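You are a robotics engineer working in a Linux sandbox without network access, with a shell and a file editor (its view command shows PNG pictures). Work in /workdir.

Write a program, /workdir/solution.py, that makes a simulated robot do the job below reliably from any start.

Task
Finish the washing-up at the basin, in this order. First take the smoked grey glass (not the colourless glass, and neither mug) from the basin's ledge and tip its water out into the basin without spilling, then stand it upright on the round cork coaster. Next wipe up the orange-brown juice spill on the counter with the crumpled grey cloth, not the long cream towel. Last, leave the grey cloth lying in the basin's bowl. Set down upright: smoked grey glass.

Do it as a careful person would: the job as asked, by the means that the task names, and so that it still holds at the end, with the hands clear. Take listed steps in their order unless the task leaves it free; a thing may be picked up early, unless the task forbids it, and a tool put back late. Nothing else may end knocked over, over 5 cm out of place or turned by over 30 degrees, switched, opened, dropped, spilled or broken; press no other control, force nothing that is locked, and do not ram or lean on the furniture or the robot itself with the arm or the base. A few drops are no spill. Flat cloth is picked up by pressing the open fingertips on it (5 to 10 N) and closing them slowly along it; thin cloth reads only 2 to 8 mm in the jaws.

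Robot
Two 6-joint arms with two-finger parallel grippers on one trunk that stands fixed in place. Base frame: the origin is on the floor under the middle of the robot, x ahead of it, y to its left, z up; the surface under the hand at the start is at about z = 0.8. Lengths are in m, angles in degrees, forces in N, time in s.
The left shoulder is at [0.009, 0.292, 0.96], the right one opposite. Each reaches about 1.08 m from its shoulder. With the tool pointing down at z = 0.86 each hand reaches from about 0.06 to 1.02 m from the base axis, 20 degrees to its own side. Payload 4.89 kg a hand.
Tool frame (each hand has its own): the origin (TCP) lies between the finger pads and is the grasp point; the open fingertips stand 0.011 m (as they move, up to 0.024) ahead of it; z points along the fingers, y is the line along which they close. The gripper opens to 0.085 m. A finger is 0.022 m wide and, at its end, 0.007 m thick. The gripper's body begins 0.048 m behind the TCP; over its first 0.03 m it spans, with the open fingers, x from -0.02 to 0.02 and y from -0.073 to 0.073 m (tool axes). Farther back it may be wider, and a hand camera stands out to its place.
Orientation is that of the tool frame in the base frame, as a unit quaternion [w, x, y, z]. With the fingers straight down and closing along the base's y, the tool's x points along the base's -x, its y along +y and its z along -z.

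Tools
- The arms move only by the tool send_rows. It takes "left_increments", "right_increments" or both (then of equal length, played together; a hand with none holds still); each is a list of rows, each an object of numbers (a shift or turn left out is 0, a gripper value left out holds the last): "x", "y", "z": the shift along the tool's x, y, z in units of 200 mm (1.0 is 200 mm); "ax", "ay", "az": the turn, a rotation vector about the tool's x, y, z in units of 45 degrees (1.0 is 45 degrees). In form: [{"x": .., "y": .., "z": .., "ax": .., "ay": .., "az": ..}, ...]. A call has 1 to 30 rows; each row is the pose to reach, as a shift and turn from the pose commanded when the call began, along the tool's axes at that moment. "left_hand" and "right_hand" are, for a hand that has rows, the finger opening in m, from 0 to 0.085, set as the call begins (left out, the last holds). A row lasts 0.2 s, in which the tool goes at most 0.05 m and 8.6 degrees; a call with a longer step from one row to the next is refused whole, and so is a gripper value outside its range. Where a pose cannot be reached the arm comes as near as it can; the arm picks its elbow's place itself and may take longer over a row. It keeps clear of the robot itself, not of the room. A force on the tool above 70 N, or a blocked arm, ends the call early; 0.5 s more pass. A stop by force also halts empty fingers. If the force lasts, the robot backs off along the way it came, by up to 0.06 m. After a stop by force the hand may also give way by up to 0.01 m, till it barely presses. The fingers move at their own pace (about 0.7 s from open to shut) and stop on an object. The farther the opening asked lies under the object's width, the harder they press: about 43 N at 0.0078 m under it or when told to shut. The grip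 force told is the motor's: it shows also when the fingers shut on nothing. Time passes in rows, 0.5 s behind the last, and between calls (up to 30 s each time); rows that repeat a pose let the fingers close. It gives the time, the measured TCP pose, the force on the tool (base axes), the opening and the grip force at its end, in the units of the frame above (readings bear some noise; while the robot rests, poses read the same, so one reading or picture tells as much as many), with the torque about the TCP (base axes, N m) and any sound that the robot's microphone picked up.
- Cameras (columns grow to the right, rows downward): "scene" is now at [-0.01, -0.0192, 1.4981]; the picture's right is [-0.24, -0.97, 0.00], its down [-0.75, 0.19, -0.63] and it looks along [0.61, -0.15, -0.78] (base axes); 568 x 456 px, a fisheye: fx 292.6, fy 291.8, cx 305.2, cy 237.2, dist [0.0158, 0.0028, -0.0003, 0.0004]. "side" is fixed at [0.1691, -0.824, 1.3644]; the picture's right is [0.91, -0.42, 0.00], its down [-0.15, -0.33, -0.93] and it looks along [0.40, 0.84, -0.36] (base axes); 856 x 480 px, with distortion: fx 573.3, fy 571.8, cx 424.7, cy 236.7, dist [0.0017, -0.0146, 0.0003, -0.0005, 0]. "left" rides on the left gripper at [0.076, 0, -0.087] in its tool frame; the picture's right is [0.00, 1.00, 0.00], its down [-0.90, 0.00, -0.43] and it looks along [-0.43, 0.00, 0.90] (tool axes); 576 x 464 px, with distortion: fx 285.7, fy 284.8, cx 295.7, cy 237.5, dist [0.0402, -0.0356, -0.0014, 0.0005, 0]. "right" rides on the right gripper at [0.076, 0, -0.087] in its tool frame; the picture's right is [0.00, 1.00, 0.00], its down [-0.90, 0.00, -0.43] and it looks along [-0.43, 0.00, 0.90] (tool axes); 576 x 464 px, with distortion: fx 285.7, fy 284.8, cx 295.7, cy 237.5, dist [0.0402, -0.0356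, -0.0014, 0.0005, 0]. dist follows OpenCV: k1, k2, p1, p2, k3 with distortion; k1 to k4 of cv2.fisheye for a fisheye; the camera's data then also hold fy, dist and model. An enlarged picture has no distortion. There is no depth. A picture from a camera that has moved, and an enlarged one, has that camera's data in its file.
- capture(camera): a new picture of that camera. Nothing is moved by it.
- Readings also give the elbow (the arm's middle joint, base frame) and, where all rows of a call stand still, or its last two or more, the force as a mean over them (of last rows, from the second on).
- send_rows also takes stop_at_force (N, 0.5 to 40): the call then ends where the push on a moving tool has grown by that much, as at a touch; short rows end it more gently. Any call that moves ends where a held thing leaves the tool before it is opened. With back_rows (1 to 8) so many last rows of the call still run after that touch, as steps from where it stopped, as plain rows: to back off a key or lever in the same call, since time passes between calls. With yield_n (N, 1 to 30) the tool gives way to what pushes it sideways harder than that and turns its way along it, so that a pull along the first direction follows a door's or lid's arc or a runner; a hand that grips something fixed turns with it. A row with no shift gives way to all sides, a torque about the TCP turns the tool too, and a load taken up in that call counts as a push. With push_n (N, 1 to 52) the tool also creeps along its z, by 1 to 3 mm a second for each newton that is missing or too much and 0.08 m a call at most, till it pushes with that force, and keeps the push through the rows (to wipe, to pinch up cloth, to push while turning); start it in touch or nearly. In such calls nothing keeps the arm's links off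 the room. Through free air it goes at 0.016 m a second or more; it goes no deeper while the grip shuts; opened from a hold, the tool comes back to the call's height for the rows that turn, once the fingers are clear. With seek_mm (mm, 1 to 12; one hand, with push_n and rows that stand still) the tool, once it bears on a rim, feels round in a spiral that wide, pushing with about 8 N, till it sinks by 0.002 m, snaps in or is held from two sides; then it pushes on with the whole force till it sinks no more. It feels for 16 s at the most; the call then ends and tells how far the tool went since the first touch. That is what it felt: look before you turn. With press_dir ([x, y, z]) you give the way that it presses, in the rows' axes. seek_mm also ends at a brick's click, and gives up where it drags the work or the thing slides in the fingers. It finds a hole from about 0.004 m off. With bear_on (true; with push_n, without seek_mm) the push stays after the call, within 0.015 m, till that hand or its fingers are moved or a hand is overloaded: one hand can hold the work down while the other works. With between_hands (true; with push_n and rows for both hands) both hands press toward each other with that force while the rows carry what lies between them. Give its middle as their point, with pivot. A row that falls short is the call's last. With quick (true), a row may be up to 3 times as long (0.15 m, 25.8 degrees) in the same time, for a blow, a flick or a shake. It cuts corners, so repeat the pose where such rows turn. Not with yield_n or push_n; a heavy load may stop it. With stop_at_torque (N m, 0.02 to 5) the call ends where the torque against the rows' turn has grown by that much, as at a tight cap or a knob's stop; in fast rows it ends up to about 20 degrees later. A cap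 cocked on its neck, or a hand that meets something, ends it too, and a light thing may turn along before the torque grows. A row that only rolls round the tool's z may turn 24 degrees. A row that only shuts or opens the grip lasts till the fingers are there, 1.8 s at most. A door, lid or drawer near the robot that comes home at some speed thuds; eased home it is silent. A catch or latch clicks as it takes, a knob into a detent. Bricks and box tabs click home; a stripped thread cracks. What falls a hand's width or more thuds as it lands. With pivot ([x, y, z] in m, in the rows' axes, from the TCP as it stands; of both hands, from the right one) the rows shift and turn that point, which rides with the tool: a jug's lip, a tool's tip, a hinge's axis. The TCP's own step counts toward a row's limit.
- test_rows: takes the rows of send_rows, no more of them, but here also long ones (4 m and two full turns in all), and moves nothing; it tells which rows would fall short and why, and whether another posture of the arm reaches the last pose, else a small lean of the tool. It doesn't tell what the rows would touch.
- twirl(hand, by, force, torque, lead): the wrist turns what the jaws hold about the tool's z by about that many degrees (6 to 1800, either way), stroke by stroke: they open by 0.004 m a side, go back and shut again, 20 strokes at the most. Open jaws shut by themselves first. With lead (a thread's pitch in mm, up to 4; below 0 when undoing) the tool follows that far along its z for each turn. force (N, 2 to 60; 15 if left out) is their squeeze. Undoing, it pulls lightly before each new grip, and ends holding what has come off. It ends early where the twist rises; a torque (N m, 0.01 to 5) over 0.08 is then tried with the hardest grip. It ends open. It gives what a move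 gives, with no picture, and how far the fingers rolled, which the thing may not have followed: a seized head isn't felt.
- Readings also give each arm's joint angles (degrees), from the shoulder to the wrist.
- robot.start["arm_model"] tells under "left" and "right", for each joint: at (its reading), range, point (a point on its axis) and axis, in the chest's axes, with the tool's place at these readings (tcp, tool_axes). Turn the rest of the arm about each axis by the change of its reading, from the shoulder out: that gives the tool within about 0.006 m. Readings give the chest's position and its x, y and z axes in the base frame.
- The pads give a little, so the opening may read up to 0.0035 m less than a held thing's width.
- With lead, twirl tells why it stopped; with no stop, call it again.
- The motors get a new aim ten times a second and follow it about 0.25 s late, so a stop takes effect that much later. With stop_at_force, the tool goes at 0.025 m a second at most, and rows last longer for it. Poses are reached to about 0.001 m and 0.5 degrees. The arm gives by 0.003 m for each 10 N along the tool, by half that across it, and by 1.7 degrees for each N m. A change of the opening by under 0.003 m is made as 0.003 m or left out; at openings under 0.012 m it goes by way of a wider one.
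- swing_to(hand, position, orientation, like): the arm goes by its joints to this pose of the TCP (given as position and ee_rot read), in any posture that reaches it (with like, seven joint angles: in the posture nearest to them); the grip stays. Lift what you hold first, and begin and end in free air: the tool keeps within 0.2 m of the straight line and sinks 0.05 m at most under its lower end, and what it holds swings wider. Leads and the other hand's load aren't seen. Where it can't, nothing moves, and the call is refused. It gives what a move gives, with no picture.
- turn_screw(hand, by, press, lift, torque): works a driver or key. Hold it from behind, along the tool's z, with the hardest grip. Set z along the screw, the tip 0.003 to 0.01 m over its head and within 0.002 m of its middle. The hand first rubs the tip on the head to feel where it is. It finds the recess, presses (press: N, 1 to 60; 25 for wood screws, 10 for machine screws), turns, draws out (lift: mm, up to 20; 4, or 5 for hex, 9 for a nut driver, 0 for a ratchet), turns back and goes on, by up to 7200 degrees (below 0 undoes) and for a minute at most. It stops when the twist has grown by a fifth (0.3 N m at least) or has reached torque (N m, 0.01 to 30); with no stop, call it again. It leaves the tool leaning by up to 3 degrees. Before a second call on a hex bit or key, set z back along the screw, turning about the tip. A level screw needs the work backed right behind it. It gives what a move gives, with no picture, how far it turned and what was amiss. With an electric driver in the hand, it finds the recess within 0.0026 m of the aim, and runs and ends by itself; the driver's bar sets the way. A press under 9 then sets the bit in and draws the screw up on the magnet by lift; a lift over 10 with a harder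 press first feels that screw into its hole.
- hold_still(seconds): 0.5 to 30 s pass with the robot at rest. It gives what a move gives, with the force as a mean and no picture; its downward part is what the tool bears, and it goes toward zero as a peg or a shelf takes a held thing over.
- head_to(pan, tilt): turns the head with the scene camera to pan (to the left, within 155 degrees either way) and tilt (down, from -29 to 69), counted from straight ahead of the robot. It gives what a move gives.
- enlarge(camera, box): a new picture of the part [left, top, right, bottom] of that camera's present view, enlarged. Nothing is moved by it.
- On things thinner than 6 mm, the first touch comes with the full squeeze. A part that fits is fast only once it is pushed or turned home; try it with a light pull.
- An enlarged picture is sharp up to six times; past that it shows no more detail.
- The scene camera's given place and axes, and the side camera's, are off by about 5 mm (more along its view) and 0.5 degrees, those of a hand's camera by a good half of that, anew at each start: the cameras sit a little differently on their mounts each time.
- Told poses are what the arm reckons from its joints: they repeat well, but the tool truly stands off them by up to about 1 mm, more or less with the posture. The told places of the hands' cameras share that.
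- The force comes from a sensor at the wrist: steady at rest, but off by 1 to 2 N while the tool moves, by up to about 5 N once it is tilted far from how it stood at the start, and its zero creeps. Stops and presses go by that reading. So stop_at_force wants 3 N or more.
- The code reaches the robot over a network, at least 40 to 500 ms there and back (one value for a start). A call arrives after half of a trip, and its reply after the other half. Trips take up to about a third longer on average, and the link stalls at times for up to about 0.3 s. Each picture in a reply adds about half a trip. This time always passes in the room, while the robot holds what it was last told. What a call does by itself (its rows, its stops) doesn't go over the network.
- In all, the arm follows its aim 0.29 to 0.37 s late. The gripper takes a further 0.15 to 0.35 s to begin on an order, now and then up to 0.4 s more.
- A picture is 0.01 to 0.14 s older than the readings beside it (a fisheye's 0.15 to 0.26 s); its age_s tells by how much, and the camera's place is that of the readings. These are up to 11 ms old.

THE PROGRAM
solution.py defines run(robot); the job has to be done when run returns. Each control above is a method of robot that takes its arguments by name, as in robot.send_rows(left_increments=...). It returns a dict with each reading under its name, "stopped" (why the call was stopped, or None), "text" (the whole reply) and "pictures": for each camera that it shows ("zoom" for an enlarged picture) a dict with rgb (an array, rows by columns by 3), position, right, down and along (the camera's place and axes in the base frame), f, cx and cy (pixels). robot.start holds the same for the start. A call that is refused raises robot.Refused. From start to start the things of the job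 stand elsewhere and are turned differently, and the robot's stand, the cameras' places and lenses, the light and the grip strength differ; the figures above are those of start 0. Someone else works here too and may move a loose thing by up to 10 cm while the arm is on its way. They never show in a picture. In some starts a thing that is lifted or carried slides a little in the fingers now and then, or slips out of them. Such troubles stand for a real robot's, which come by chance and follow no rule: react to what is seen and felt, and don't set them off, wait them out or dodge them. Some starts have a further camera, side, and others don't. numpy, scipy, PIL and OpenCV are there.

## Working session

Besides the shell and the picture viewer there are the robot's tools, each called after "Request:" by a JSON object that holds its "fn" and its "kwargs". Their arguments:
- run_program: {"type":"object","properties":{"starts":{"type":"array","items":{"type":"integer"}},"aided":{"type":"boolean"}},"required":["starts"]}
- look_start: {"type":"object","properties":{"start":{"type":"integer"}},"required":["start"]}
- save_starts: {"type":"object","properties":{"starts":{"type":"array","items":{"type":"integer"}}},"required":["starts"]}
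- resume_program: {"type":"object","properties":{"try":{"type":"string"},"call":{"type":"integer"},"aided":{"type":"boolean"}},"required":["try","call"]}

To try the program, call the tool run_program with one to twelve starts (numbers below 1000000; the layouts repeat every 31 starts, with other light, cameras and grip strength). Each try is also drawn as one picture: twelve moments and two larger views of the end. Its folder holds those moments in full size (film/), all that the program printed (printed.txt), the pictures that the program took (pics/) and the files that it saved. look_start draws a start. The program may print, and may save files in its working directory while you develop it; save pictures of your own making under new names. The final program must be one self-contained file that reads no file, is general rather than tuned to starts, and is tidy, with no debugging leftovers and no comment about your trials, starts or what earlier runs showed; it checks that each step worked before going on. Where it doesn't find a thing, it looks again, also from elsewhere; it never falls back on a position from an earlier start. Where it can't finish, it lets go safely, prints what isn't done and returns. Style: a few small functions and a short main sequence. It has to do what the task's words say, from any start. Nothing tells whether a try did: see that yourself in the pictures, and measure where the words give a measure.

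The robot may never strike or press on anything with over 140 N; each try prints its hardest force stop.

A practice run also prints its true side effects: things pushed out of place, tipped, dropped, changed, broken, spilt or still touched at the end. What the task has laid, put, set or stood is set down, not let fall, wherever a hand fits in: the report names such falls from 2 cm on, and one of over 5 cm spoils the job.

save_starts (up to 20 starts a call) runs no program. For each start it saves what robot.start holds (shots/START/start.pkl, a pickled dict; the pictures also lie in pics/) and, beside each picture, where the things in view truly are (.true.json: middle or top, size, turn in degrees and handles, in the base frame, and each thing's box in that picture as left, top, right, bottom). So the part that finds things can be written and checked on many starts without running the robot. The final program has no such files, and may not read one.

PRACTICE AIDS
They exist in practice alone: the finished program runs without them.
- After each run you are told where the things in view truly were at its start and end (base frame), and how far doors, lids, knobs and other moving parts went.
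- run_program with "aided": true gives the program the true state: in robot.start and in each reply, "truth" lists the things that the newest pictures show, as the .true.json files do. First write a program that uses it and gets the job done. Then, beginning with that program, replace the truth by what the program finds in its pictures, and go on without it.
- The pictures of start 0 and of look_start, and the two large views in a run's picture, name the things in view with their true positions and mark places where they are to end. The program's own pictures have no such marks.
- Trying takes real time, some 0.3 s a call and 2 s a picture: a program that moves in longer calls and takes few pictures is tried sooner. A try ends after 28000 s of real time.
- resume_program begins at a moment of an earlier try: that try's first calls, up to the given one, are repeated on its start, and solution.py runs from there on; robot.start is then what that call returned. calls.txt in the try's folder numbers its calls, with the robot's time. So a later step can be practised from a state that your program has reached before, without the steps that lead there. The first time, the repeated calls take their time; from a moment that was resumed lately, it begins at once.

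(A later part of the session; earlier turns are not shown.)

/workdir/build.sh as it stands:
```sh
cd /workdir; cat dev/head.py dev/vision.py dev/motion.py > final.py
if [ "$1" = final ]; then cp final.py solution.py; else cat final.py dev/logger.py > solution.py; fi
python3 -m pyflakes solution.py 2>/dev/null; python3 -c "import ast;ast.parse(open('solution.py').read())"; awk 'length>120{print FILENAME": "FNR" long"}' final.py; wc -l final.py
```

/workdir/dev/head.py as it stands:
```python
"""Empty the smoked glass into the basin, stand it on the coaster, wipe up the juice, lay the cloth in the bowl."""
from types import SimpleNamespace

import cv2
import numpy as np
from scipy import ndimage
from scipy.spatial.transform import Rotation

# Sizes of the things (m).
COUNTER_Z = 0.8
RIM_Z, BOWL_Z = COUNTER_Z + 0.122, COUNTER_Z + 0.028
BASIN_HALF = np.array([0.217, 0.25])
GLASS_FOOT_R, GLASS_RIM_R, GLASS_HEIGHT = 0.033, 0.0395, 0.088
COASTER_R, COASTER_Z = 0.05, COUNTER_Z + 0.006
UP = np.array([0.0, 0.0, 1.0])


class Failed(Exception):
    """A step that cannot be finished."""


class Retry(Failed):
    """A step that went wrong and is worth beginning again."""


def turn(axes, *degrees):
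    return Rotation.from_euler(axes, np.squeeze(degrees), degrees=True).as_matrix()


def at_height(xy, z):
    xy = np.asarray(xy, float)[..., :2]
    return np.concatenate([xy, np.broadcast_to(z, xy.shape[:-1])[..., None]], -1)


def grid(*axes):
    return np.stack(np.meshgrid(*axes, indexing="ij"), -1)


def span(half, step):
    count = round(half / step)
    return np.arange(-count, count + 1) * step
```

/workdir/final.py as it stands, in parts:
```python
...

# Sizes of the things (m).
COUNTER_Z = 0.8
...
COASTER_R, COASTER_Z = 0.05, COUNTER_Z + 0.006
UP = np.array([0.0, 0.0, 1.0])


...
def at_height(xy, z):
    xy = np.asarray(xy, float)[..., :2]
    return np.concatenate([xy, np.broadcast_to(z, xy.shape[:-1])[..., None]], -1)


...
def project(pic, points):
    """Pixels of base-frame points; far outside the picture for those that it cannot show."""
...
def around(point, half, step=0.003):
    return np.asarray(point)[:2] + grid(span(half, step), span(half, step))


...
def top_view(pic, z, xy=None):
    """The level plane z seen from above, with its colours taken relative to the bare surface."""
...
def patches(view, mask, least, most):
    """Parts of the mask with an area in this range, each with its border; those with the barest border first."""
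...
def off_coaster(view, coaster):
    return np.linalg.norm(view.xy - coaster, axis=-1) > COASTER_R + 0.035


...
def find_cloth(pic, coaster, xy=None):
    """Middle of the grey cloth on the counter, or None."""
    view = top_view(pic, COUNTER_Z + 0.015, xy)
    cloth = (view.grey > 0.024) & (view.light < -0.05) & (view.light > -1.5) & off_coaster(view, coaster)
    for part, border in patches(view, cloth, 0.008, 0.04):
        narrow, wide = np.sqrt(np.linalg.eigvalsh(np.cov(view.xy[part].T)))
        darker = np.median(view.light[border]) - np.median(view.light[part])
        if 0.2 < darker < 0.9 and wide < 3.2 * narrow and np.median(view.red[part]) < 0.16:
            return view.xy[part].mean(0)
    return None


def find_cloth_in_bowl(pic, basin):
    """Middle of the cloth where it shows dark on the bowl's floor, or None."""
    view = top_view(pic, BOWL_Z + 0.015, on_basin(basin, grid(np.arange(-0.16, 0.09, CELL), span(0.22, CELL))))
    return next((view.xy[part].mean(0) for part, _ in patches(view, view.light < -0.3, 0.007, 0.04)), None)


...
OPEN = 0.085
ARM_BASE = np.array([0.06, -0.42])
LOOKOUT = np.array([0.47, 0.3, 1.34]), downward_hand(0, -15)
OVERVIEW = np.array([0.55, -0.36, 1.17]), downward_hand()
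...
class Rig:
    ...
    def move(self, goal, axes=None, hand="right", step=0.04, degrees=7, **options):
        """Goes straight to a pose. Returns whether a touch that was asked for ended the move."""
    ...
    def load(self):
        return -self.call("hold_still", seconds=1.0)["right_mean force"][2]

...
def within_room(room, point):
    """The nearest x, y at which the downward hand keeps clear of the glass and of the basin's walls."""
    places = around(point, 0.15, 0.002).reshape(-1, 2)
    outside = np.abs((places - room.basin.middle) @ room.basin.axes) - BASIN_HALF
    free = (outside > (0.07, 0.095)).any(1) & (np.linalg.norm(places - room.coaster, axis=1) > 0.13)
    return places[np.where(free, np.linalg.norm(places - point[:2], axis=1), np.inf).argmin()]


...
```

View /workdir/pics/a.png

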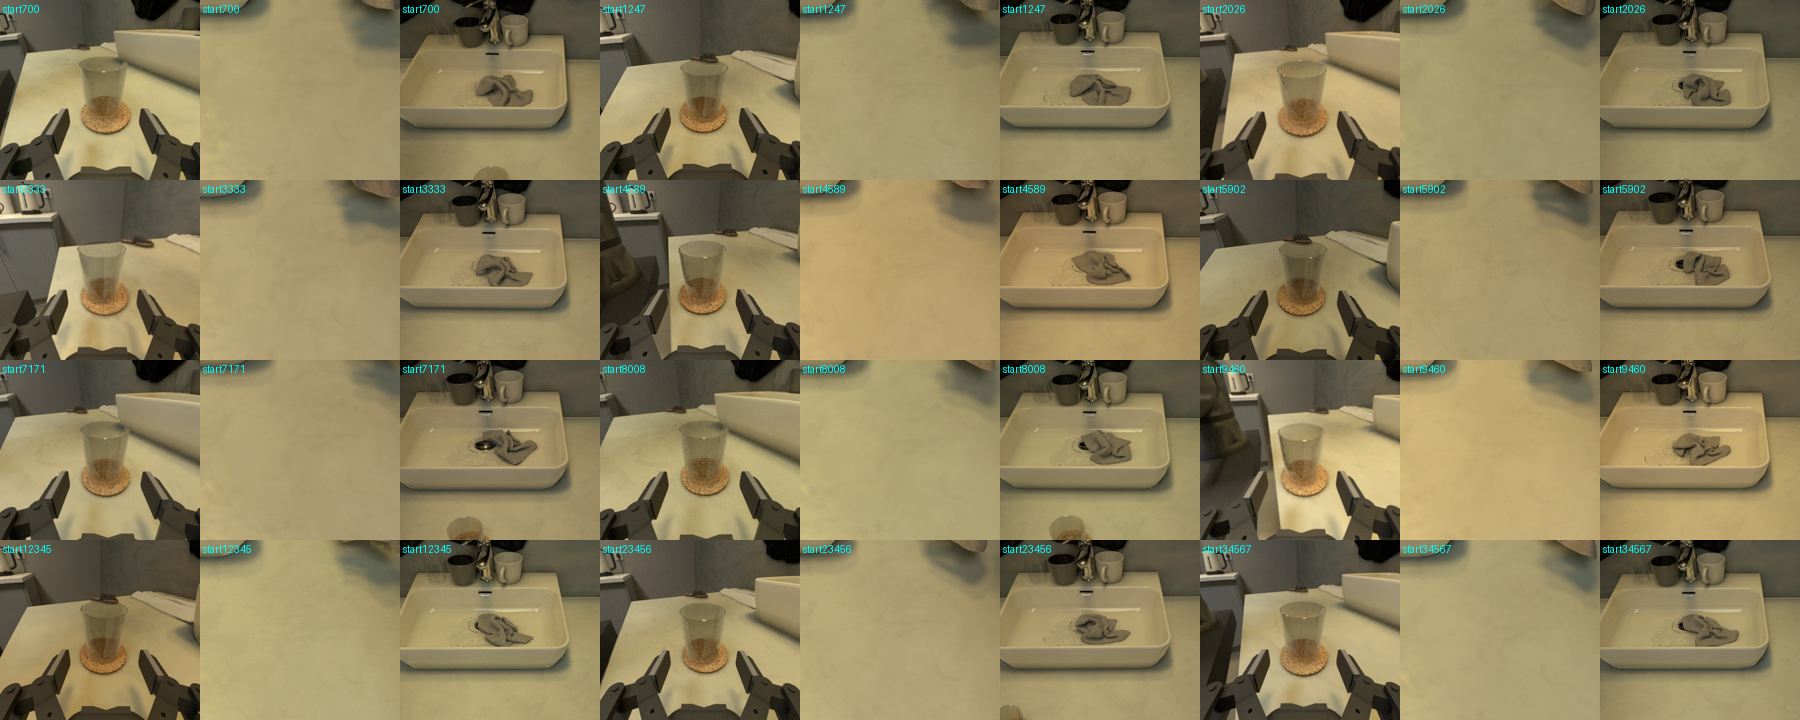

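```bash
cd /workdir && cat > dev/absent.py <<'E'
import glob,pickle,re,sys,numpy as np,warnings
warnings.simplefilter('ignore')
sys.path.insert(0,'/workdir');import final as F
n=0;bad=0;bowl_bad=0;nb=0
for r in sorted(glob.glob('runs/009_*')+glob.glob('runs/010_*')+glob.glob('runs/008_start13')):
    L=open(r+'/log.txt').read().split('\n')
    co=[l for l in L if '> find_coaster' in l]
    b=[l for l in L if '> find_basin' in l][0]
    basin=F.SimpleNamespace(middle=np.array(re.findall(r'-?\d+\.\d*',b)[:2],float),axes=np.eye(2))
    ps=sorted(glob.glob(r+'/p*.pkl'))
    if co:
        c=np.array(re.findall(r'-?\d+\.\d*',co[-1]),float)
        pic=pickle.load(open(ps[-2],'rb'))['pic'];v=F.find_cloth(pic,c);n+=1
        if v is not None: bad+=1;print(r,'cloth',v,'basin',basin.middle)
    for p in ps[:3] if co else ps:
        pic=pickle.load(open(p,'rb'))['pic'];nb+=1
        v=F.find_cloth_in_bowl(pic,basin)
        if v is not None: bowl_bad+=1;print(p,'in bowl',v)
print(n,bad,nb,bowl_bad)
E
python3 dev/absent.py; sed -n '/^def touch_down/,$p' final.py
```

```text
runs/008_start13/p013.pkl in bowl [0.81497755 0.10873004]
runs/008_start13/p032.pkl in bowl [0.80303711 0.05870314]
runs/008_start13/p037.pkl in bowl [0.80203306 0.06246956]
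runs/008_start13/p039.pkl in bowl [0.80051473 0.05090743]
runs/008_start13/p042.pkl in bowl [0.79610923 0.02395631]
runs/009_start101467 cloth [0.82698601 0.05618594] basin [0.828 0.104]
runs/009_start111295 cloth [0.8130492  0.11602146] basin [0.82  0.155]
runs/009_start13044 cloth [0.90057793 0.12959366] basin [0.845 0.162]
runs/009_start22872 cloth [0.84184894 0.09192507] basin [0.836 0.146]
runs/009_start3216 cloth [0.84213568 0.08380925] basin [0.836 0.144]
runs/009_start42530 cloth [0.81319838 0.11334436] basin [0.816 0.156]
runs/009_start52358 cloth [0.83999702 0.19115476] basin [0.832 0.22 ]
runs/009_start62171 cloth [0.8543192  0.10545281] basin [0.84  0.152]
runs/009_start72000 cloth [0.81260573 0.16354333] basin [0.82  0.212]
runs/009_start91637 cloth [0.83650582 0.10144976] basin [0.832 0.152]
runs/010_start12345 cloth [0.81643727 0.05306293] basin [0.82 0.1 ]
runs/010_start1247 cloth [0.82119722 0.07279612] basin [0.823 0.11 ]
runs/010_start2026 cloth [0.82516902 0.09542496] basin [0.828 0.148]
runs/010_start23456 cloth [0.83472664 0.07044192] basin [0.832 0.112]
runs/010_start3333 cloth [0.80842291 0.1075396 ] basin [0.82  0.151]
runs/010_start34567 cloth [0.81776238 0.08130258] basin [0.82  0.144]
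runs/010_start4589 cloth [0.87968773 0.12632616] basin [0.828 0.154]
runs/010_start5902 cloth [0.83789037 0.03768738] basin [0.827 0.094]
runs/010_start700 cloth [0.81821955 0.1616911 ] basin [0.826 0.202]
runs/010_start7171 cloth [0.57790575 0.76877129] basin [0.846 0.14 ]
runs/010_start8008 cloth [0.57281766 0.76441749] basin [0.836 0.146]
runs/010_start9460 cloth [0.83683683 0.12477101] basin [0.828 0.164]
24 22 84 5
def touch_down(rig, z, force):
    """Lowers the hand till it bears on something near height z. A touch far above that has to be felt twice."""
    rig.move(at_height(rig.pose()[0], z + 0.045), step=0.02)
    for _ in range(2):
        if not rig.move(at_height(rig.pose()[0], z - 0.03), step=0.004, stop_at_force=force):
            raise Retry("no surface was felt")
        if rig.pose()[0][2] < z + 0.01:
            return


def draw_back(rig, opening=OPEN):
    """Opens the fingers and draws them back from what lies between them."""
    rig.held = None
    rig.grip(opening, rows=3)
    tcp, axes = rig.pose()
    rig.move(tcp - 0.08 * axes[:, 2], step=0.015)


def set_down(rig, z, opening=OPEN):
    """Lowers what is held till it rests, and only then lets go of it."""
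    touch_down(rig, z, 4)
    draw_back(rig, opening)


def let_go(rig):
    """Puts what is held back where it was taken from, and lifts the hand clear."""
    if rig.held:
        place, axes = rig.held.taken_at
        before = place - 0.13 * axes[:, 2]
        rig.rise_to(1.07, step=0.02)
        rig.move(at_height(before, 1.07), axes, step=0.03)
        rig.move(before + 0.02 * UP, step=0.02)
        rig.move(place + 0.045 * UP, step=0.015)
        touch_down(rig, place[2], 4)
    draw_back(rig)
    rig.rise_to(1.07)


# ---------------------------------------------------------------- the glass

GLASS_CARRY_Z = 1.01
STANDOFF = 0.075


def survey(rig):
    """Moves both hands out of the head's view and finds the basin and the smoked glass on its ledge."""
    rig.move(*LOOKOUT, hand="left")
    rig.move(*OVERVIEW)
    rig.call("head_to", pan=0, tilt=45)
    basin = search(rig, "basin", find_basin, "scene")
    ledge = on_basin(basin, grid(np.arange(0.115, 0.215, 0.003), span(BASIN_HALF[1], 0.003)))
    glass = search(rig, "smoked glass", lambda pic: find_glass(pic, ledge, RIM_Z, 0.67),
                   "scene", at_height(on_basin(basin, (0.15, 0)), RIM_Z))
    return SimpleNamespace(basin=basin, glass=glass, coaster=None, cloth=None, spill=None, camera_error=None)


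def over_basin(basin, point, margin=0.0):
    return (np.abs((point[:2] - basin.middle) @ basin.axes) < BASIN_HALF + margin).all()


def glass_grip(foot):
    """Pose of the hand that holds a glass on this foot by its middle, pointing away from the arm's base."""
    away = foot[:2] - ARM_BASE
    axes = level_hand(np.degrees(np.arctan2(away[1], away[0])))
    return foot + 0.05 * UP - 0.003 * axes[:, 2], axes


def hand_view(rig, room):
    """A picture by the right hand, with the camera's place corrected by where it shows the open fingers."""
    pic, (tcp, axes) = rig.look("right"), rig.pose()
    if room.camera_error is None:
        room.camera_error = mounting_error(pic, tcp, axes)
    return dict(pic, position=pic["position"] + axes @ room.camera_error)


def sight_glass(rig, room, distance):
    """Brings the hand to this distance before the glass and finds it anew. Returns whether it was where expected."""
    expected, (tcp, axes) = room.glass, glass_grip(room.glass)
    post = tcp - distance * axes[:, 2] + 0.4 * (distance - STANDOFF) * UP
    rig.move(at_height(post, max(post[2], rig.pose()[0][2])), axes)
    rig.move(post, step=0.03)
    seen = find_glass(hand_view(rig, room), around(expected, 0.12), expected[2])
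    room.glass = seen if seen is not None else search(
        rig, "smoked glass", lambda pic: find_glass(pic, around(expected, 0.15), expected[2], 0.67), "scene", expected)
    return seen is not None and np.linalg.norm(seen - expected) < 0.015


def take_glass(rig, room):
    """Sights the glass from ever nearer, closes on it, lifts it and draws it clear."""
    rig.flip_wrist(level=True)
    rig.grip(OPEN)
    if np.linalg.norm(rig.pose()[0] - room.glass) > 0.3:
        sight_glass(rig, room, 0.2)
    if not any(sight_glass(rig, room, STANDOFF) for _ in range(4)):
        raise Retry("the glass was not seen twice at one place")
    tcp, axes = glass_grip(room.glass)
    rig.move(tcp - STANDOFF * axes[:, 2], axes)
    if rig.move(tcp, step=0.02, stop_at_force=5):
        raise Retry("the hand met something on its way to the glass")
    rig.grip(0.0)
    rig.hold("glass", (0.06, 0.081))
    rig.move(tcp + 0.015 * UP - 0.01 * axes[:, 2], step=0.005)
    if over_basin(room.basin, room.glass, 0.03):
        rig.move(tcp + 0.02 * UP - 0.13 * axes[:, 2], step=0.015)


def pour(rig, room):
    """Tips the glass well past level over the bowl; a second time if it was not felt to get lighter."""
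    spot, upright = at_height(on_basin(room.basin, (-0.036, -0.06)), 0.99), rig.held.taken_at[1]
    if not over_basin(room.basin, rig.pose()[0], 0.1):
        rig.rise_to(GLASS_CARRY_Z, step=0.015)
    rig.move(spot, upright, step=0.015)
    weight = rig.load()
    for _ in range(2):
        rig.move(spot, upright @ turn("z", -120), degrees=3)
        rig.call("hold_still", seconds=1.5)
        tipped = rig.pose()[1][2, 0] < -0.3
        rig.move(spot, upright)
        if not tipped:
            raise Retry("the glass did not tip far enough")
        if rig.load() < weight - 0.2:
            return


def carry_above(rig, xy):
    tcp, axes = glass_grip(at_height(xy, COASTER_Z))
    rig.move(at_height(tcp, GLASS_CARRY_Z), axes, step=0.03)
    return tcp[2]


def stand_on_coaster(rig, room):
    """Carries the glass to the coaster, looking for that again on the way, sets it down and checks its place."""
    rig.rise_to(GLASS_CARRY_Z, step=0.02)
    coaster = room.coaster
    if coaster is None:
        coaster = search(rig, "coaster", find_coaster, "left")
        way = coaster - rig.pose()[0][:2]
        carry_above(rig, coaster - way * min(1, 0.15 / np.linalg.norm(way)))
        coaster = search(rig, "coaster", find_coaster, "left")
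    room.glass = at_height(coaster, COASTER_Z)
    set_down(rig, carry_above(rig, coaster))
    pic = hand_view(rig, room)
    foot = find_glass(pic, around(coaster, 0.02), COASTER_Z, 0.45)
    room.coaster = find_coaster(pic, around(coaster, 0.2, CELL))
    if room.coaster is None:
        room.coaster = search(rig, "coaster", find_coaster, "left")
    if foot is None or np.linalg.norm(foot[:2] - room.coaster) > 0.017:
        raise Retry("the glass does not stand on the coaster")


# ---------------------------------------------------------------- the cloth

CLOTH_CARRY_Z = 0.98
LAYING_SPOT = (-0.04, -0.06)


def within_room(room, point):
    """The nearest x, y at which the downward hand keeps clear of the glass and of the basin's walls."""
    places = around(point, 0.15, 0.002).reshape(-1, 2)
    outside = np.abs((places - room.basin.middle) @ room.basin.axes) - BASIN_HALF
    free = (outside > (0.07, 0.095)).any(1) & (np.linalg.norm(places - room.coaster, axis=1) > 0.13)
    return places[np.where(free, np.linalg.norm(places - point[:2], axis=1), np.inf).argmin()]


def take_cloth(rig, room):
    """Finds the cloth and the spill from above, sights the cloth from nearer, and pinches it up."""
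    rig.flip_wrist(level=False)
    rig.grip(OPEN)
    rig.rise_to(1.07)
    rig.move(*OVERVIEW)
    if room.spill is None:
        room.spill = search(rig, "spill", lambda pic: find_spill(pic, room.coaster), "right")
    cloth = search(rig, "grey cloth", lambda pic: find_cloth(pic, room.coaster), "right")
    for z in (1.0, 0.92, 0.92, 0.92):
        rig.move(at_height(within_room(room, cloth), z), step=0.03)
        seen = find_cloth(rig.look("right"), room.coaster, around(cloth, 0.25, CELL))
        if seen is None:
            raise Retry("the cloth is not under the hand")
        expected, cloth = cloth, seen
        if z < 1 and np.linalg.norm(cloth - expected) < 0.02:
            break
    room.cloth = within_room(room, cloth)
    rig.move(at_height(room.cloth, 0.92))
    touch_down(rig, COUNTER_Z + 0.025, 5)
    for opening in (0.06, 0.04, 0.02, 0.0):
        rig.grip(opening, rows=3, push_n=6)
    rig.hold("cloth", (0.0015, 0.05))
    rig.rise_to(CLOTH_CARRY_Z, step=0.02)


def lanes(spill, across):
    """Corners of a zigzag over the spill, with its lanes side by side along this axis."""
    low, high = spill.min(0), spill.max(0)
    ends, corners = [low[1 - across] - 0.015, high[1 - across] + 0.015], []
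    for lane in np.linspace(low[across] + 0.005, high[across] - 0.005, int((high - low)[across] / 0.025) + 1):
        corners += [np.insert([end], across, lane) for end in ends]
        ends.reverse()
    return corners


def wipe_spill(rig, room):
    """Wipes the spill lengthwise and crosswise, and again while juice is seen."""
    for _ in range(3):
        middle = room.spill.mean(0)
        rig.rise_to(CLOTH_CARRY_Z, step=0.02)
        rig.move(at_height(within_room(room, middle), CLOTH_CARRY_Z), downward_hand(), step=0.03)
        touch_down(rig, COUNTER_Z + 0.035, 5)
        for corner in lanes(room.spill, 1) + lanes(room.spill, 0) + [middle]:
            rig.move(at_height(within_room(room, corner), rig.pose()[0][2]), downward_hand(), step=0.012, push_n=8)
        rig.rise_to(CLOTH_CARRY_Z, step=0.02)
        rig.move(at_height(within_room(room, middle + (0.16, -0.12)), CLOTH_CARRY_Z + 0.02), step=0.03)
        left = search(rig, "wiped place", lambda pic: juice_left(pic, room.spill, room.coaster),
                      "scene", at_height(middle, COUNTER_Z), 0.15)
        if len(left) * CELL**2 < 3e-5:
            return
        room.spill = np.vstack([room.spill, left])
    raise Failed("juice is left on the counter")


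def cloth_in_bowl(rig, room):
    """Takes the hand away and looks whether the cloth lies in the bowl."""
    rig.rise_to(1.09, step=0.02)
    rig.move(*OVERVIEW)
    pics = views(rig, "scene", at_height(on_basin(room.basin, LAYING_SPOT), BOWL_Z))
    return any(find_cloth_in_bowl(pic, room.basin) is not None for pic in pics)


def recover_cloth(rig, room):
    if not cloth_in_bowl(rig, room):
        take_cloth(rig, room)


def lay_in_bowl(rig, room):
    """Lays the cloth on the bowl's floor beside the plug, and checks that it lies there."""
    if rig.held:
        rig.rise_to(1.09, step=0.02)
        rig.move(at_height(on_basin(room.basin, LAYING_SPOT), 1.09), downward_hand(30, 20), step=0.03)
        set_down(rig, BOWL_Z + 0.04, opening=0.06)
    if not cloth_in_bowl(rig, room):
        raise Retry("the cloth is not seen in the bowl")


# ---------------------------------------------------------------- the job

STEPS = [("empty the smoked glass into the basin", take_glass, pour),
         ("stand the glass on the coaster", take_glass, stand_on_coaster),
         ("wipe up the juice", take_cloth, wipe_spill),
         ("lay the cloth in the bowl", recover_cloth, lay_in_bowl)]


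def carry_out(rig, room, take, step):
    """Does a step with its thing in the hand, taking that anew whenever it was missed or lost."""
    for tries_left in reversed(range(4)):
        try:
            if not rig.held:
                take(rig, room)
            return step(rig, room)
        except (Retry, rig.robot.Refused):
            if not tries_left:
                raise


def run(robot):
    rig, to_do = Rig(robot), list(STEPS)
    try:
        room = survey(rig)
        while to_do:
            carry_out(rig, room, *to_do[0][1:])
            to_do.pop(0)
    except (Failed, robot.Refused) as trouble:
        print(f"Not done: {'; '.join(name for name, *_ in to_do)} ({trouble}).")
        try:
            let_go(rig)
        except (Failed, robot.Refused) as trouble:
            print(f"The hand could not be cleared ({trouble}).")
```

```bash
cd /workdir && cat > dev/absent2.py <<'E'
import glob,pickle,re,sys,numpy as np,warnings
from PIL import Image
warnings.simplefilter('ignore')
sys.path.insert(0,'/workdir');import final as F
from scipy import ndimage
def cands(pic,c):
    view=F.top_view(pic,F.COUNTER_Z+0.015)
    cloth=(view.grey>0.024)&(view.light<-0.05)&(view.light>-1.5)&F.off_coaster(view,c)
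    out=[]
    for part,border in F.patches(view,cloth,0.008,0.04):
        n,w=np.sqrt(np.linalg.eigvalsh(np.cov(view.xy[part].T)))
        d=np.median(view.light[border])-np.median(view.light[part])
        if 0.2<d<0.9 and w<3.2*n and np.median(view.red[part])<0.16:
            out.append((*view.xy[part].mean(0),part.sum()*4e-2,view.bare[border].mean(),d,w/n,np.median(view.red[part]),np.median(view.light[border])))
    return out
T=[];X=[]
for r in sorted(glob.glob('runs/009_*')+glob.glob('runs/010_*')+glob.glob('runs/007_*')):
    L=open(r+'/log.txt').read().split('\n')
    c=np.array(re.findall(r'-?\d+\.\d*',[l for l in L if '> find_coaster' in l][-1]),float)
    ps=sorted(glob.glob(r+'/p*.pkl'))
    use=[ps[0],ps[-2]]+[f"{r}/p{int(L[i-1].split()[0]):03d}.pkl" for i,l in enumerate(L) if '> find_cloth ' in l]+[f"{r}/p{int(L[i-1].split()[0]):03d}.pkl" for i,l in enumerate(L) if '> find_coaster' in l and 'left' in L[i-1]][:1]
    for p in use:
        pic=pickle.load(open(p,'rb'))['pic']
        for v in cands(pic,c):
            if abs(v[0]-0.685)<0.05 and -0.38<v[1]<-0.13: T.append(v)
            elif not(0.75<v[0]<0.92 and -0.1<v[1]<0.25): X.append(v);print(p,np.round(v,2))
print('x y area bare darker ratio red borderlight');print(len(T));print(np.percentile(T,[0,5,50,95,100],axis=0).round(2))
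pic=pickle.load(open(sorted(glob.glob('runs/010_start7171/p*.pkl'))[-2],'rb'))['pic']
u,v=F.project(pic,np.array([0.578,0.769,0.815]))
im=pic['rgb'].copy();import cv2;cv2.circle(im,(int(u),int(v)),14,(255,0,0),1)
Image.fromarray(im).resize((1136,912)).save('pics/b.png')
E
python3 dev/absent2.py
```

```text
runs/007_start31/p004.pkl [ 3.8000e-01 -7.0000e-01  3.0228e+02  6.4000e-01  5.2000e-01  1.2800e+00
 -2.0000e-02 -4.6000e-01]
runs/007_start31/p089.pkl [ 3.8000e-01 -7.0000e-01  3.0772e+02  6.5000e-01  5.5000e-01  1.2900e+00
 -2.0000e-02 -4.1000e-01]
runs/007_start31/p089.pkl [ 5.1000e-01  7.2000e-01  1.7792e+02  5.5000e-01  2.6000e-01  2.5600e+00
  3.0000e-02 -5.8000e-01]
runs/007_start33/p004.pkl [ 0.58  0.76 81.88  0.65  0.54  3.19  0.1  -0.32]
runs/007_start33/p089.pkl [ 0.58  0.76 86.92  0.65  0.53  2.99  0.1  -0.32]
runs/007_start37/p004.pkl [ 0.58  0.77 85.76  0.64  0.52  2.83  0.11 -0.35]
runs/007_start37/p089.pkl [ 0.58  0.77 96.2   0.66  0.53  2.52  0.1  -0.34]
runs/007_start43/p004.pkl [ 5.3000e-01  7.5000e-01  1.4588e+02  5.0000e-01  2.3000e-01  2.6100e+00
  3.0000e-02 -6.9000e-01]
runs/007_start46/p004.pkl [ 0.57  0.76 84.36  0.61  0.43  2.15  0.1  -0.41]
runs/007_start46/p089.pkl [ 0.57  0.75 81.8   0.7   0.56  2.71  0.1  -0.25]
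runs/007_start51/p004.pkl [ 5.4000e-01  7.2000e-01  1.1316e+02  5.3000e-01  2.4000e-01  2.5800e+00
  4.0000e-02 -6.4000e-01]
runs/007_start52/p089.pkl [ 3.7000e-01 -6.7000e-01  3.9408e+02  5.6000e-01  5.5000e-01  1.7600e+00
 -1.0000e-02 -4.7000e-01]
runs/007_start53/p004.pkl [ 0.56  0.76 96.8   0.55  0.32  2.66  0.1  -0.5 ]
runs/007_start53/p087.pkl [ 0.56  0.76 90.32  0.59  0.45  3.13  0.11 -0.39]
runs/009_start22872/p089.pkl [ 0.59  0.76 89.84  0.7   0.5   2.48  0.09 -0.28]
runs/009_start42530/p089.pkl [ 0.56  0.76 83.2   0.53  0.22  2.05  0.1  -0.62]
runs/009_start62171/p089.pkl [ 5.700e-01  7.700e-01  9.324e+01  6.000e-01  2.900e-01  2.840e+00
  9.000e-02 -5.300e-01]
runs/010_start12345/p089.pkl [ 5.2000e-01  7.3000e-01  1.1568e+02  5.8000e-01  2.3000e-01  3.1500e+00
  4.0000e-02 -5.8000e-01]
runs/010_start2026/p004.pkl [ 0.57  0.76 88.4   0.64  0.44  3.15  0.1  -0.41]
runs/010_start2026/p089.pkl [ 0.57  0.76 91.32  0.63  0.39  3.    0.1  -0.44]
runs/010_start3333/p089.pkl [ 5.600e-01  7.700e-01  9.108e+01  5.600e-01  2.600e-01  3.100e+00
  9.000e-02 -5.700e-01]
runs/010_start7171/p004.pkl [ 0.58  0.77 90.8   0.59  0.43  3.12  0.1  -0.42]
runs/010_start7171/p089.pkl [ 0.58  0.77 92.52  0.59  0.45  3.1   0.1  -0.39]
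runs/010_start8008/p004.pkl [ 5.800e-01  7.600e-01  9.508e+01  5.500e-01  3.300e-01  3.080e+00
  9.000e-02 -4.900e-01]
runs/010_start8008/p089.pkl [ 5.700e-01  7.600e-01  9.696e+01  5.800e-01  3.600e-01  3.190e+00
  8.000e-02 -4.400e-01]
x y area bare darker ratio red borderlight
144
[[ 6.7000e-01 -3.4000e-01  1.5152e+02  5.9000e-01  2.7000e-01  1.4600e+00
   1.0000e-02 -1.7000e-01]
 [ 6.8000e-01 -2.9000e-01  1.7177e+02  8.0000e-01  3.1000e-01  1.4700e+00
   1.0000e-02 -1.4000e-01]
 [ 6.9000e-01 -2.3000e-01  2.1196e+02  9.7000e-01  3.8000e-01  1.5100e+00
   3.0000e-02 -4.0000e-02]
 [ 6.9000e-01 -1.8000e-01  2.2724e+02  1.0000e+00  4.4000e-01  1.6600e+00
   4.0000e-02  1.0000e-01]
 [ 7.2000e-01 -1.5000e-01  2.9008e+02  1.0000e+00  5.0000e-01  2.8200e+00
   4.0000e-02  1.1000e-01]]
```

View /workdir/pics/b.png

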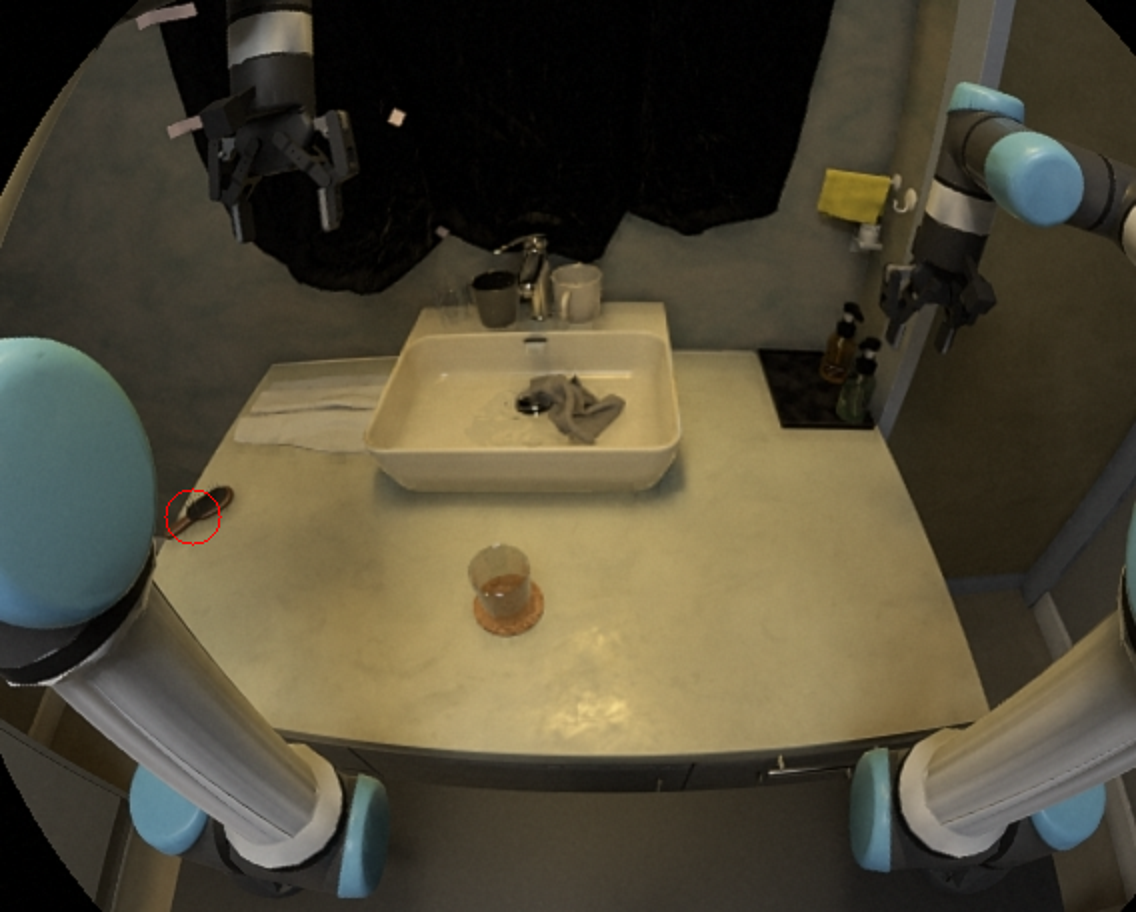

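```bash
cd /workdir && cp final.py dev/final_v010.py && python3 - <<'E'
def edit(path,pairs):
    m=open(path).read()
    for a,b in pairs:
        assert m.count(a)==1,(a,m.count(a))
        m=m.replace(a,b)
    open(path,'w').write(m)
edit('dev/head.py',[('UP = np.array([0.0, 0.0, 1.0])\n','ARM_BASE, ARM_REACH = np.array([0.06, -0.42]), 1.05\nUP = np.array([0.0, 0.0, 1.0])\n'),
 ('# Sizes of the things (m).','# Sizes of the things and of the right arm (m).')])
edit('dev/vision.py',[('''    """Middle of the grey cloth on the counter, or None."""''','''    """Middle of the grey cloth on the counter within the right arm's reach, or None."""'''),
('''    for part, border in patches(view, cloth, 0.008, 0.04):
''','''    cloth &= np.linalg.norm(view.xy - ARM_BASE, axis=-1) < ARM_REACH
    for part, border in patches(view, cloth, 0.008, 0.04):
'''),
('''        darker = np.median(view.light[border]) - np.median(view.light[part])
        if 0.2 < darker < 0.9 and wide < 3.2 * narrow and np.median(view.red[part]) < 0.16:
''','''        counter, own = np.median(view.light[border]), np.median(view.light[part])
        if counter > -0.35 and 0.2 < counter - own < 0.9 and wide < 3.2 * narrow and np.median(view.red[part]) < 0.16:
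''')])
edit('dev/motion.py',[('ARM_BASE = np.array([0.06, -0.42])\n',''),
('coaster=None, cloth=None, spill=None','coaster=None, spill=None'),
('''    room.cloth = within_room(room, cloth)
    rig.move(at_height(room.cloth, 0.92))
''','''    rig.move(at_height(within_room(room, cloth), 0.92))
'''),
('''def carry_above(rig, xy):
''','''def carry_above(rig, xy):
    """Carries the glass over this place. Returns the hand's height at which it would stand on the coaster."""
'''),
('''def recover_cloth(rig, room):
''','''def recover_cloth(rig, room):
    """Picks a lost cloth up again, unless it has come to lie in the bowl."""
'''),
('LAYING_SPOT = (-0.04, -0.06)\n','LAYING_SPOT = (-0.04, -0.06)  # in the basin\'s own axes\n')])
E
sh build.sh; cat > dev/regress.py <<'E'
import glob,pickle,re,sys,numpy as np,warnings
warnings.simplefilter('ignore')
sys.path[:0]=['/workdir','/workdir/dev'];import final as F, final_v010 as O
n=d=fp=m=0
for r in sorted(glob.glob('runs/00[789]_*')+glob.glob('runs/010_*')):
    L=open(r+'/log.txt').read().split('\n')
    co=[l for l in L if '> find_coaster' in l]
    if not co: continue
    c=np.array(re.findall(r'-?\d+\.\d*',co[-1]),float);prev=None
    for i,l in enumerate(L):
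        if '> find_cloth ' in l:
            pic=pickle.load(open(f"{r}/p{int(L[i-1].split()[0]):03d}.pkl",'rb'))['pic']
            want=np.array(re.findall(r'-?\d+\.\d*',l),float)
            for xy in (None,F.around(want,0.25,F.CELL)):
                a,b=F.find_cloth(pic,c,xy),O.find_cloth(pic,c,xy);n+=1
                if (a is None)!=(b is None) or a is not None and np.linalg.norm(a-b)>1e-6: d+=1;print(r,i,a,b)
    ps=sorted(glob.glob(r+'/p*.pkl'))
    v=F.find_cloth(pickle.load(open(ps[0],'rb'))['pic'],c)
    if v is None or abs(v[0]-0.685)>0.05: m+=1;print(r,'scene start',v)
    v=F.find_cloth(pickle.load(open(ps[-2],'rb'))['pic'],c)
    if v is not None and not(0.75<v[0]<0.92 and -0.1<v[1]<0.25): fp+=1;print(r,'end',v)
print(n,'looks',d,'differ',m,'missed by scene',fp,'false at end')
E
python3 dev/regress.py
```

```text
648 final.py
278 looks 0 differ 0 missed by scene 0 false at end
```

```bash
cd /workdir && sh build.sh final && cmp final.py solution.py && grep -nE "open\(|pickle|print\(|truth|start [0-9]" solution.py; ls runs/010_start700/pics | head -40; head -c 1500 runs/010_start700/calls.txt; python3 -c "
print([(s,s%31) for s in (150041,204815,267003,318764,377219,425880,489102,540337,612948,701556,823471,950623)])"
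```

```text
648 final.py
644:        print(f"Not done: {'; '.join(name for name, *_ in to_do)} ({trouble}).")
648:            print(f"The hand could not be cleared ({trouble}).")
000_left.json
000_left.png
000_right.json
000_right.png
000_scene.json
000_scene.png
000_side.json
000_side.png
005_scene.json
005_scene.png
006_scene.json
006_scene.png
007_zoom.json
007_zoom.png
016_right.json
016_right.png
019_right.json
019_right.png
039_left.json
039_left.png
041_left.json
041_left.png
049_right.json
049_right.png
058_right.json
058_right.png
059_right.json
059_right.png
062_right.json
062_right.png
065_right.json
065_right.png
102_scene.json
102_scene.png
103_zoom.json
103_zoom.png
114_scene.json
114_scene.png
115_zoom.json
115_zoom.png
1 1.7 s send_rows
2 3.9 s send_rows
3 5.3 s head_to
4 5.5 s capture
5 7.0 s capture
6 7.3 s enlarge
7 8.9 s send_rows
8 11.2 s swing_to
9 14.0 s swing_to
10 15.0 s send_rows
11 17.1 s send_rows
12 19.1 s send_rows
13 19.4 s capture
14 21.5 s send_rows
15 23.1 s send_rows
16 23.4 s capture
17 25.0 s send_rows
18 28.9 s send_rows
19 31.0 s send_rows
20 32.7 s send_rows
21 35.5 s send_rows
22 39.3 s send_rows
23 41.0 s hold_still
24 47.6 s send_rows
25 51.2 s send_rows
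26 53.4 s hold_still
27 58.0 s send_rows
28 59.6 s hold_still
29 61.1 s send_rows
30 61.4 s capture
31 64.6 s send_rows
32 64.8 s capture
33 67.3 s send_rows
34 69.5 s send_rows
35 73.1 s send_rows
36 74.9 s send_rows
37 77.1 s send_rows
38 77.3 s capture
39 79.4 s send_rows
40 82.6 s send_rows
41 85.4 s swing_to
42 87.7 s swing_to
43 88.7 s send_rows
44 89.9 s send_rows
45 90.1 s capture
46 90.7 s capture
47 94.0 s send_rows
48 94.2 s capture
49 96.0 s send_rows
50 96.1 s capture
51 97.5 s send_rows
52 99.0 s send_rows
53 102.6 s send_rows
54 104.8 s send_rows
55 107.0 s send_rows
56 109.0 s send_rows
57 111.0 s send_rows
58 113.5 s send_rows
59 116.2 s send_rows
60 118.2 s send_rows
61 121.4 s send_rows
62 123.7 s send_rows
63 126.5 s send_rows
64 128.1 s send_rows
65 130.8 s send_rows
66 132.2 s send_rows
67 135.0 s send_rows
68 136.4 s send_rows
69 139.2 s send_rows
70 142.0 s send_rows
71 145.0 s send_rows
72 146.5 s send_rows
73 149.5 s send_rows
74 151.1 s send_rows
75 154.1 s send_rows
76 156.3 s send_rows[(150041, 1), (204815, 29), (267003, 0), (318764, 22), (377219, 11), (425880, 2), (489102, 15), (540337, 7), (612948, 16), (701556, 26), (823471, 18), (950623, 8)]
```

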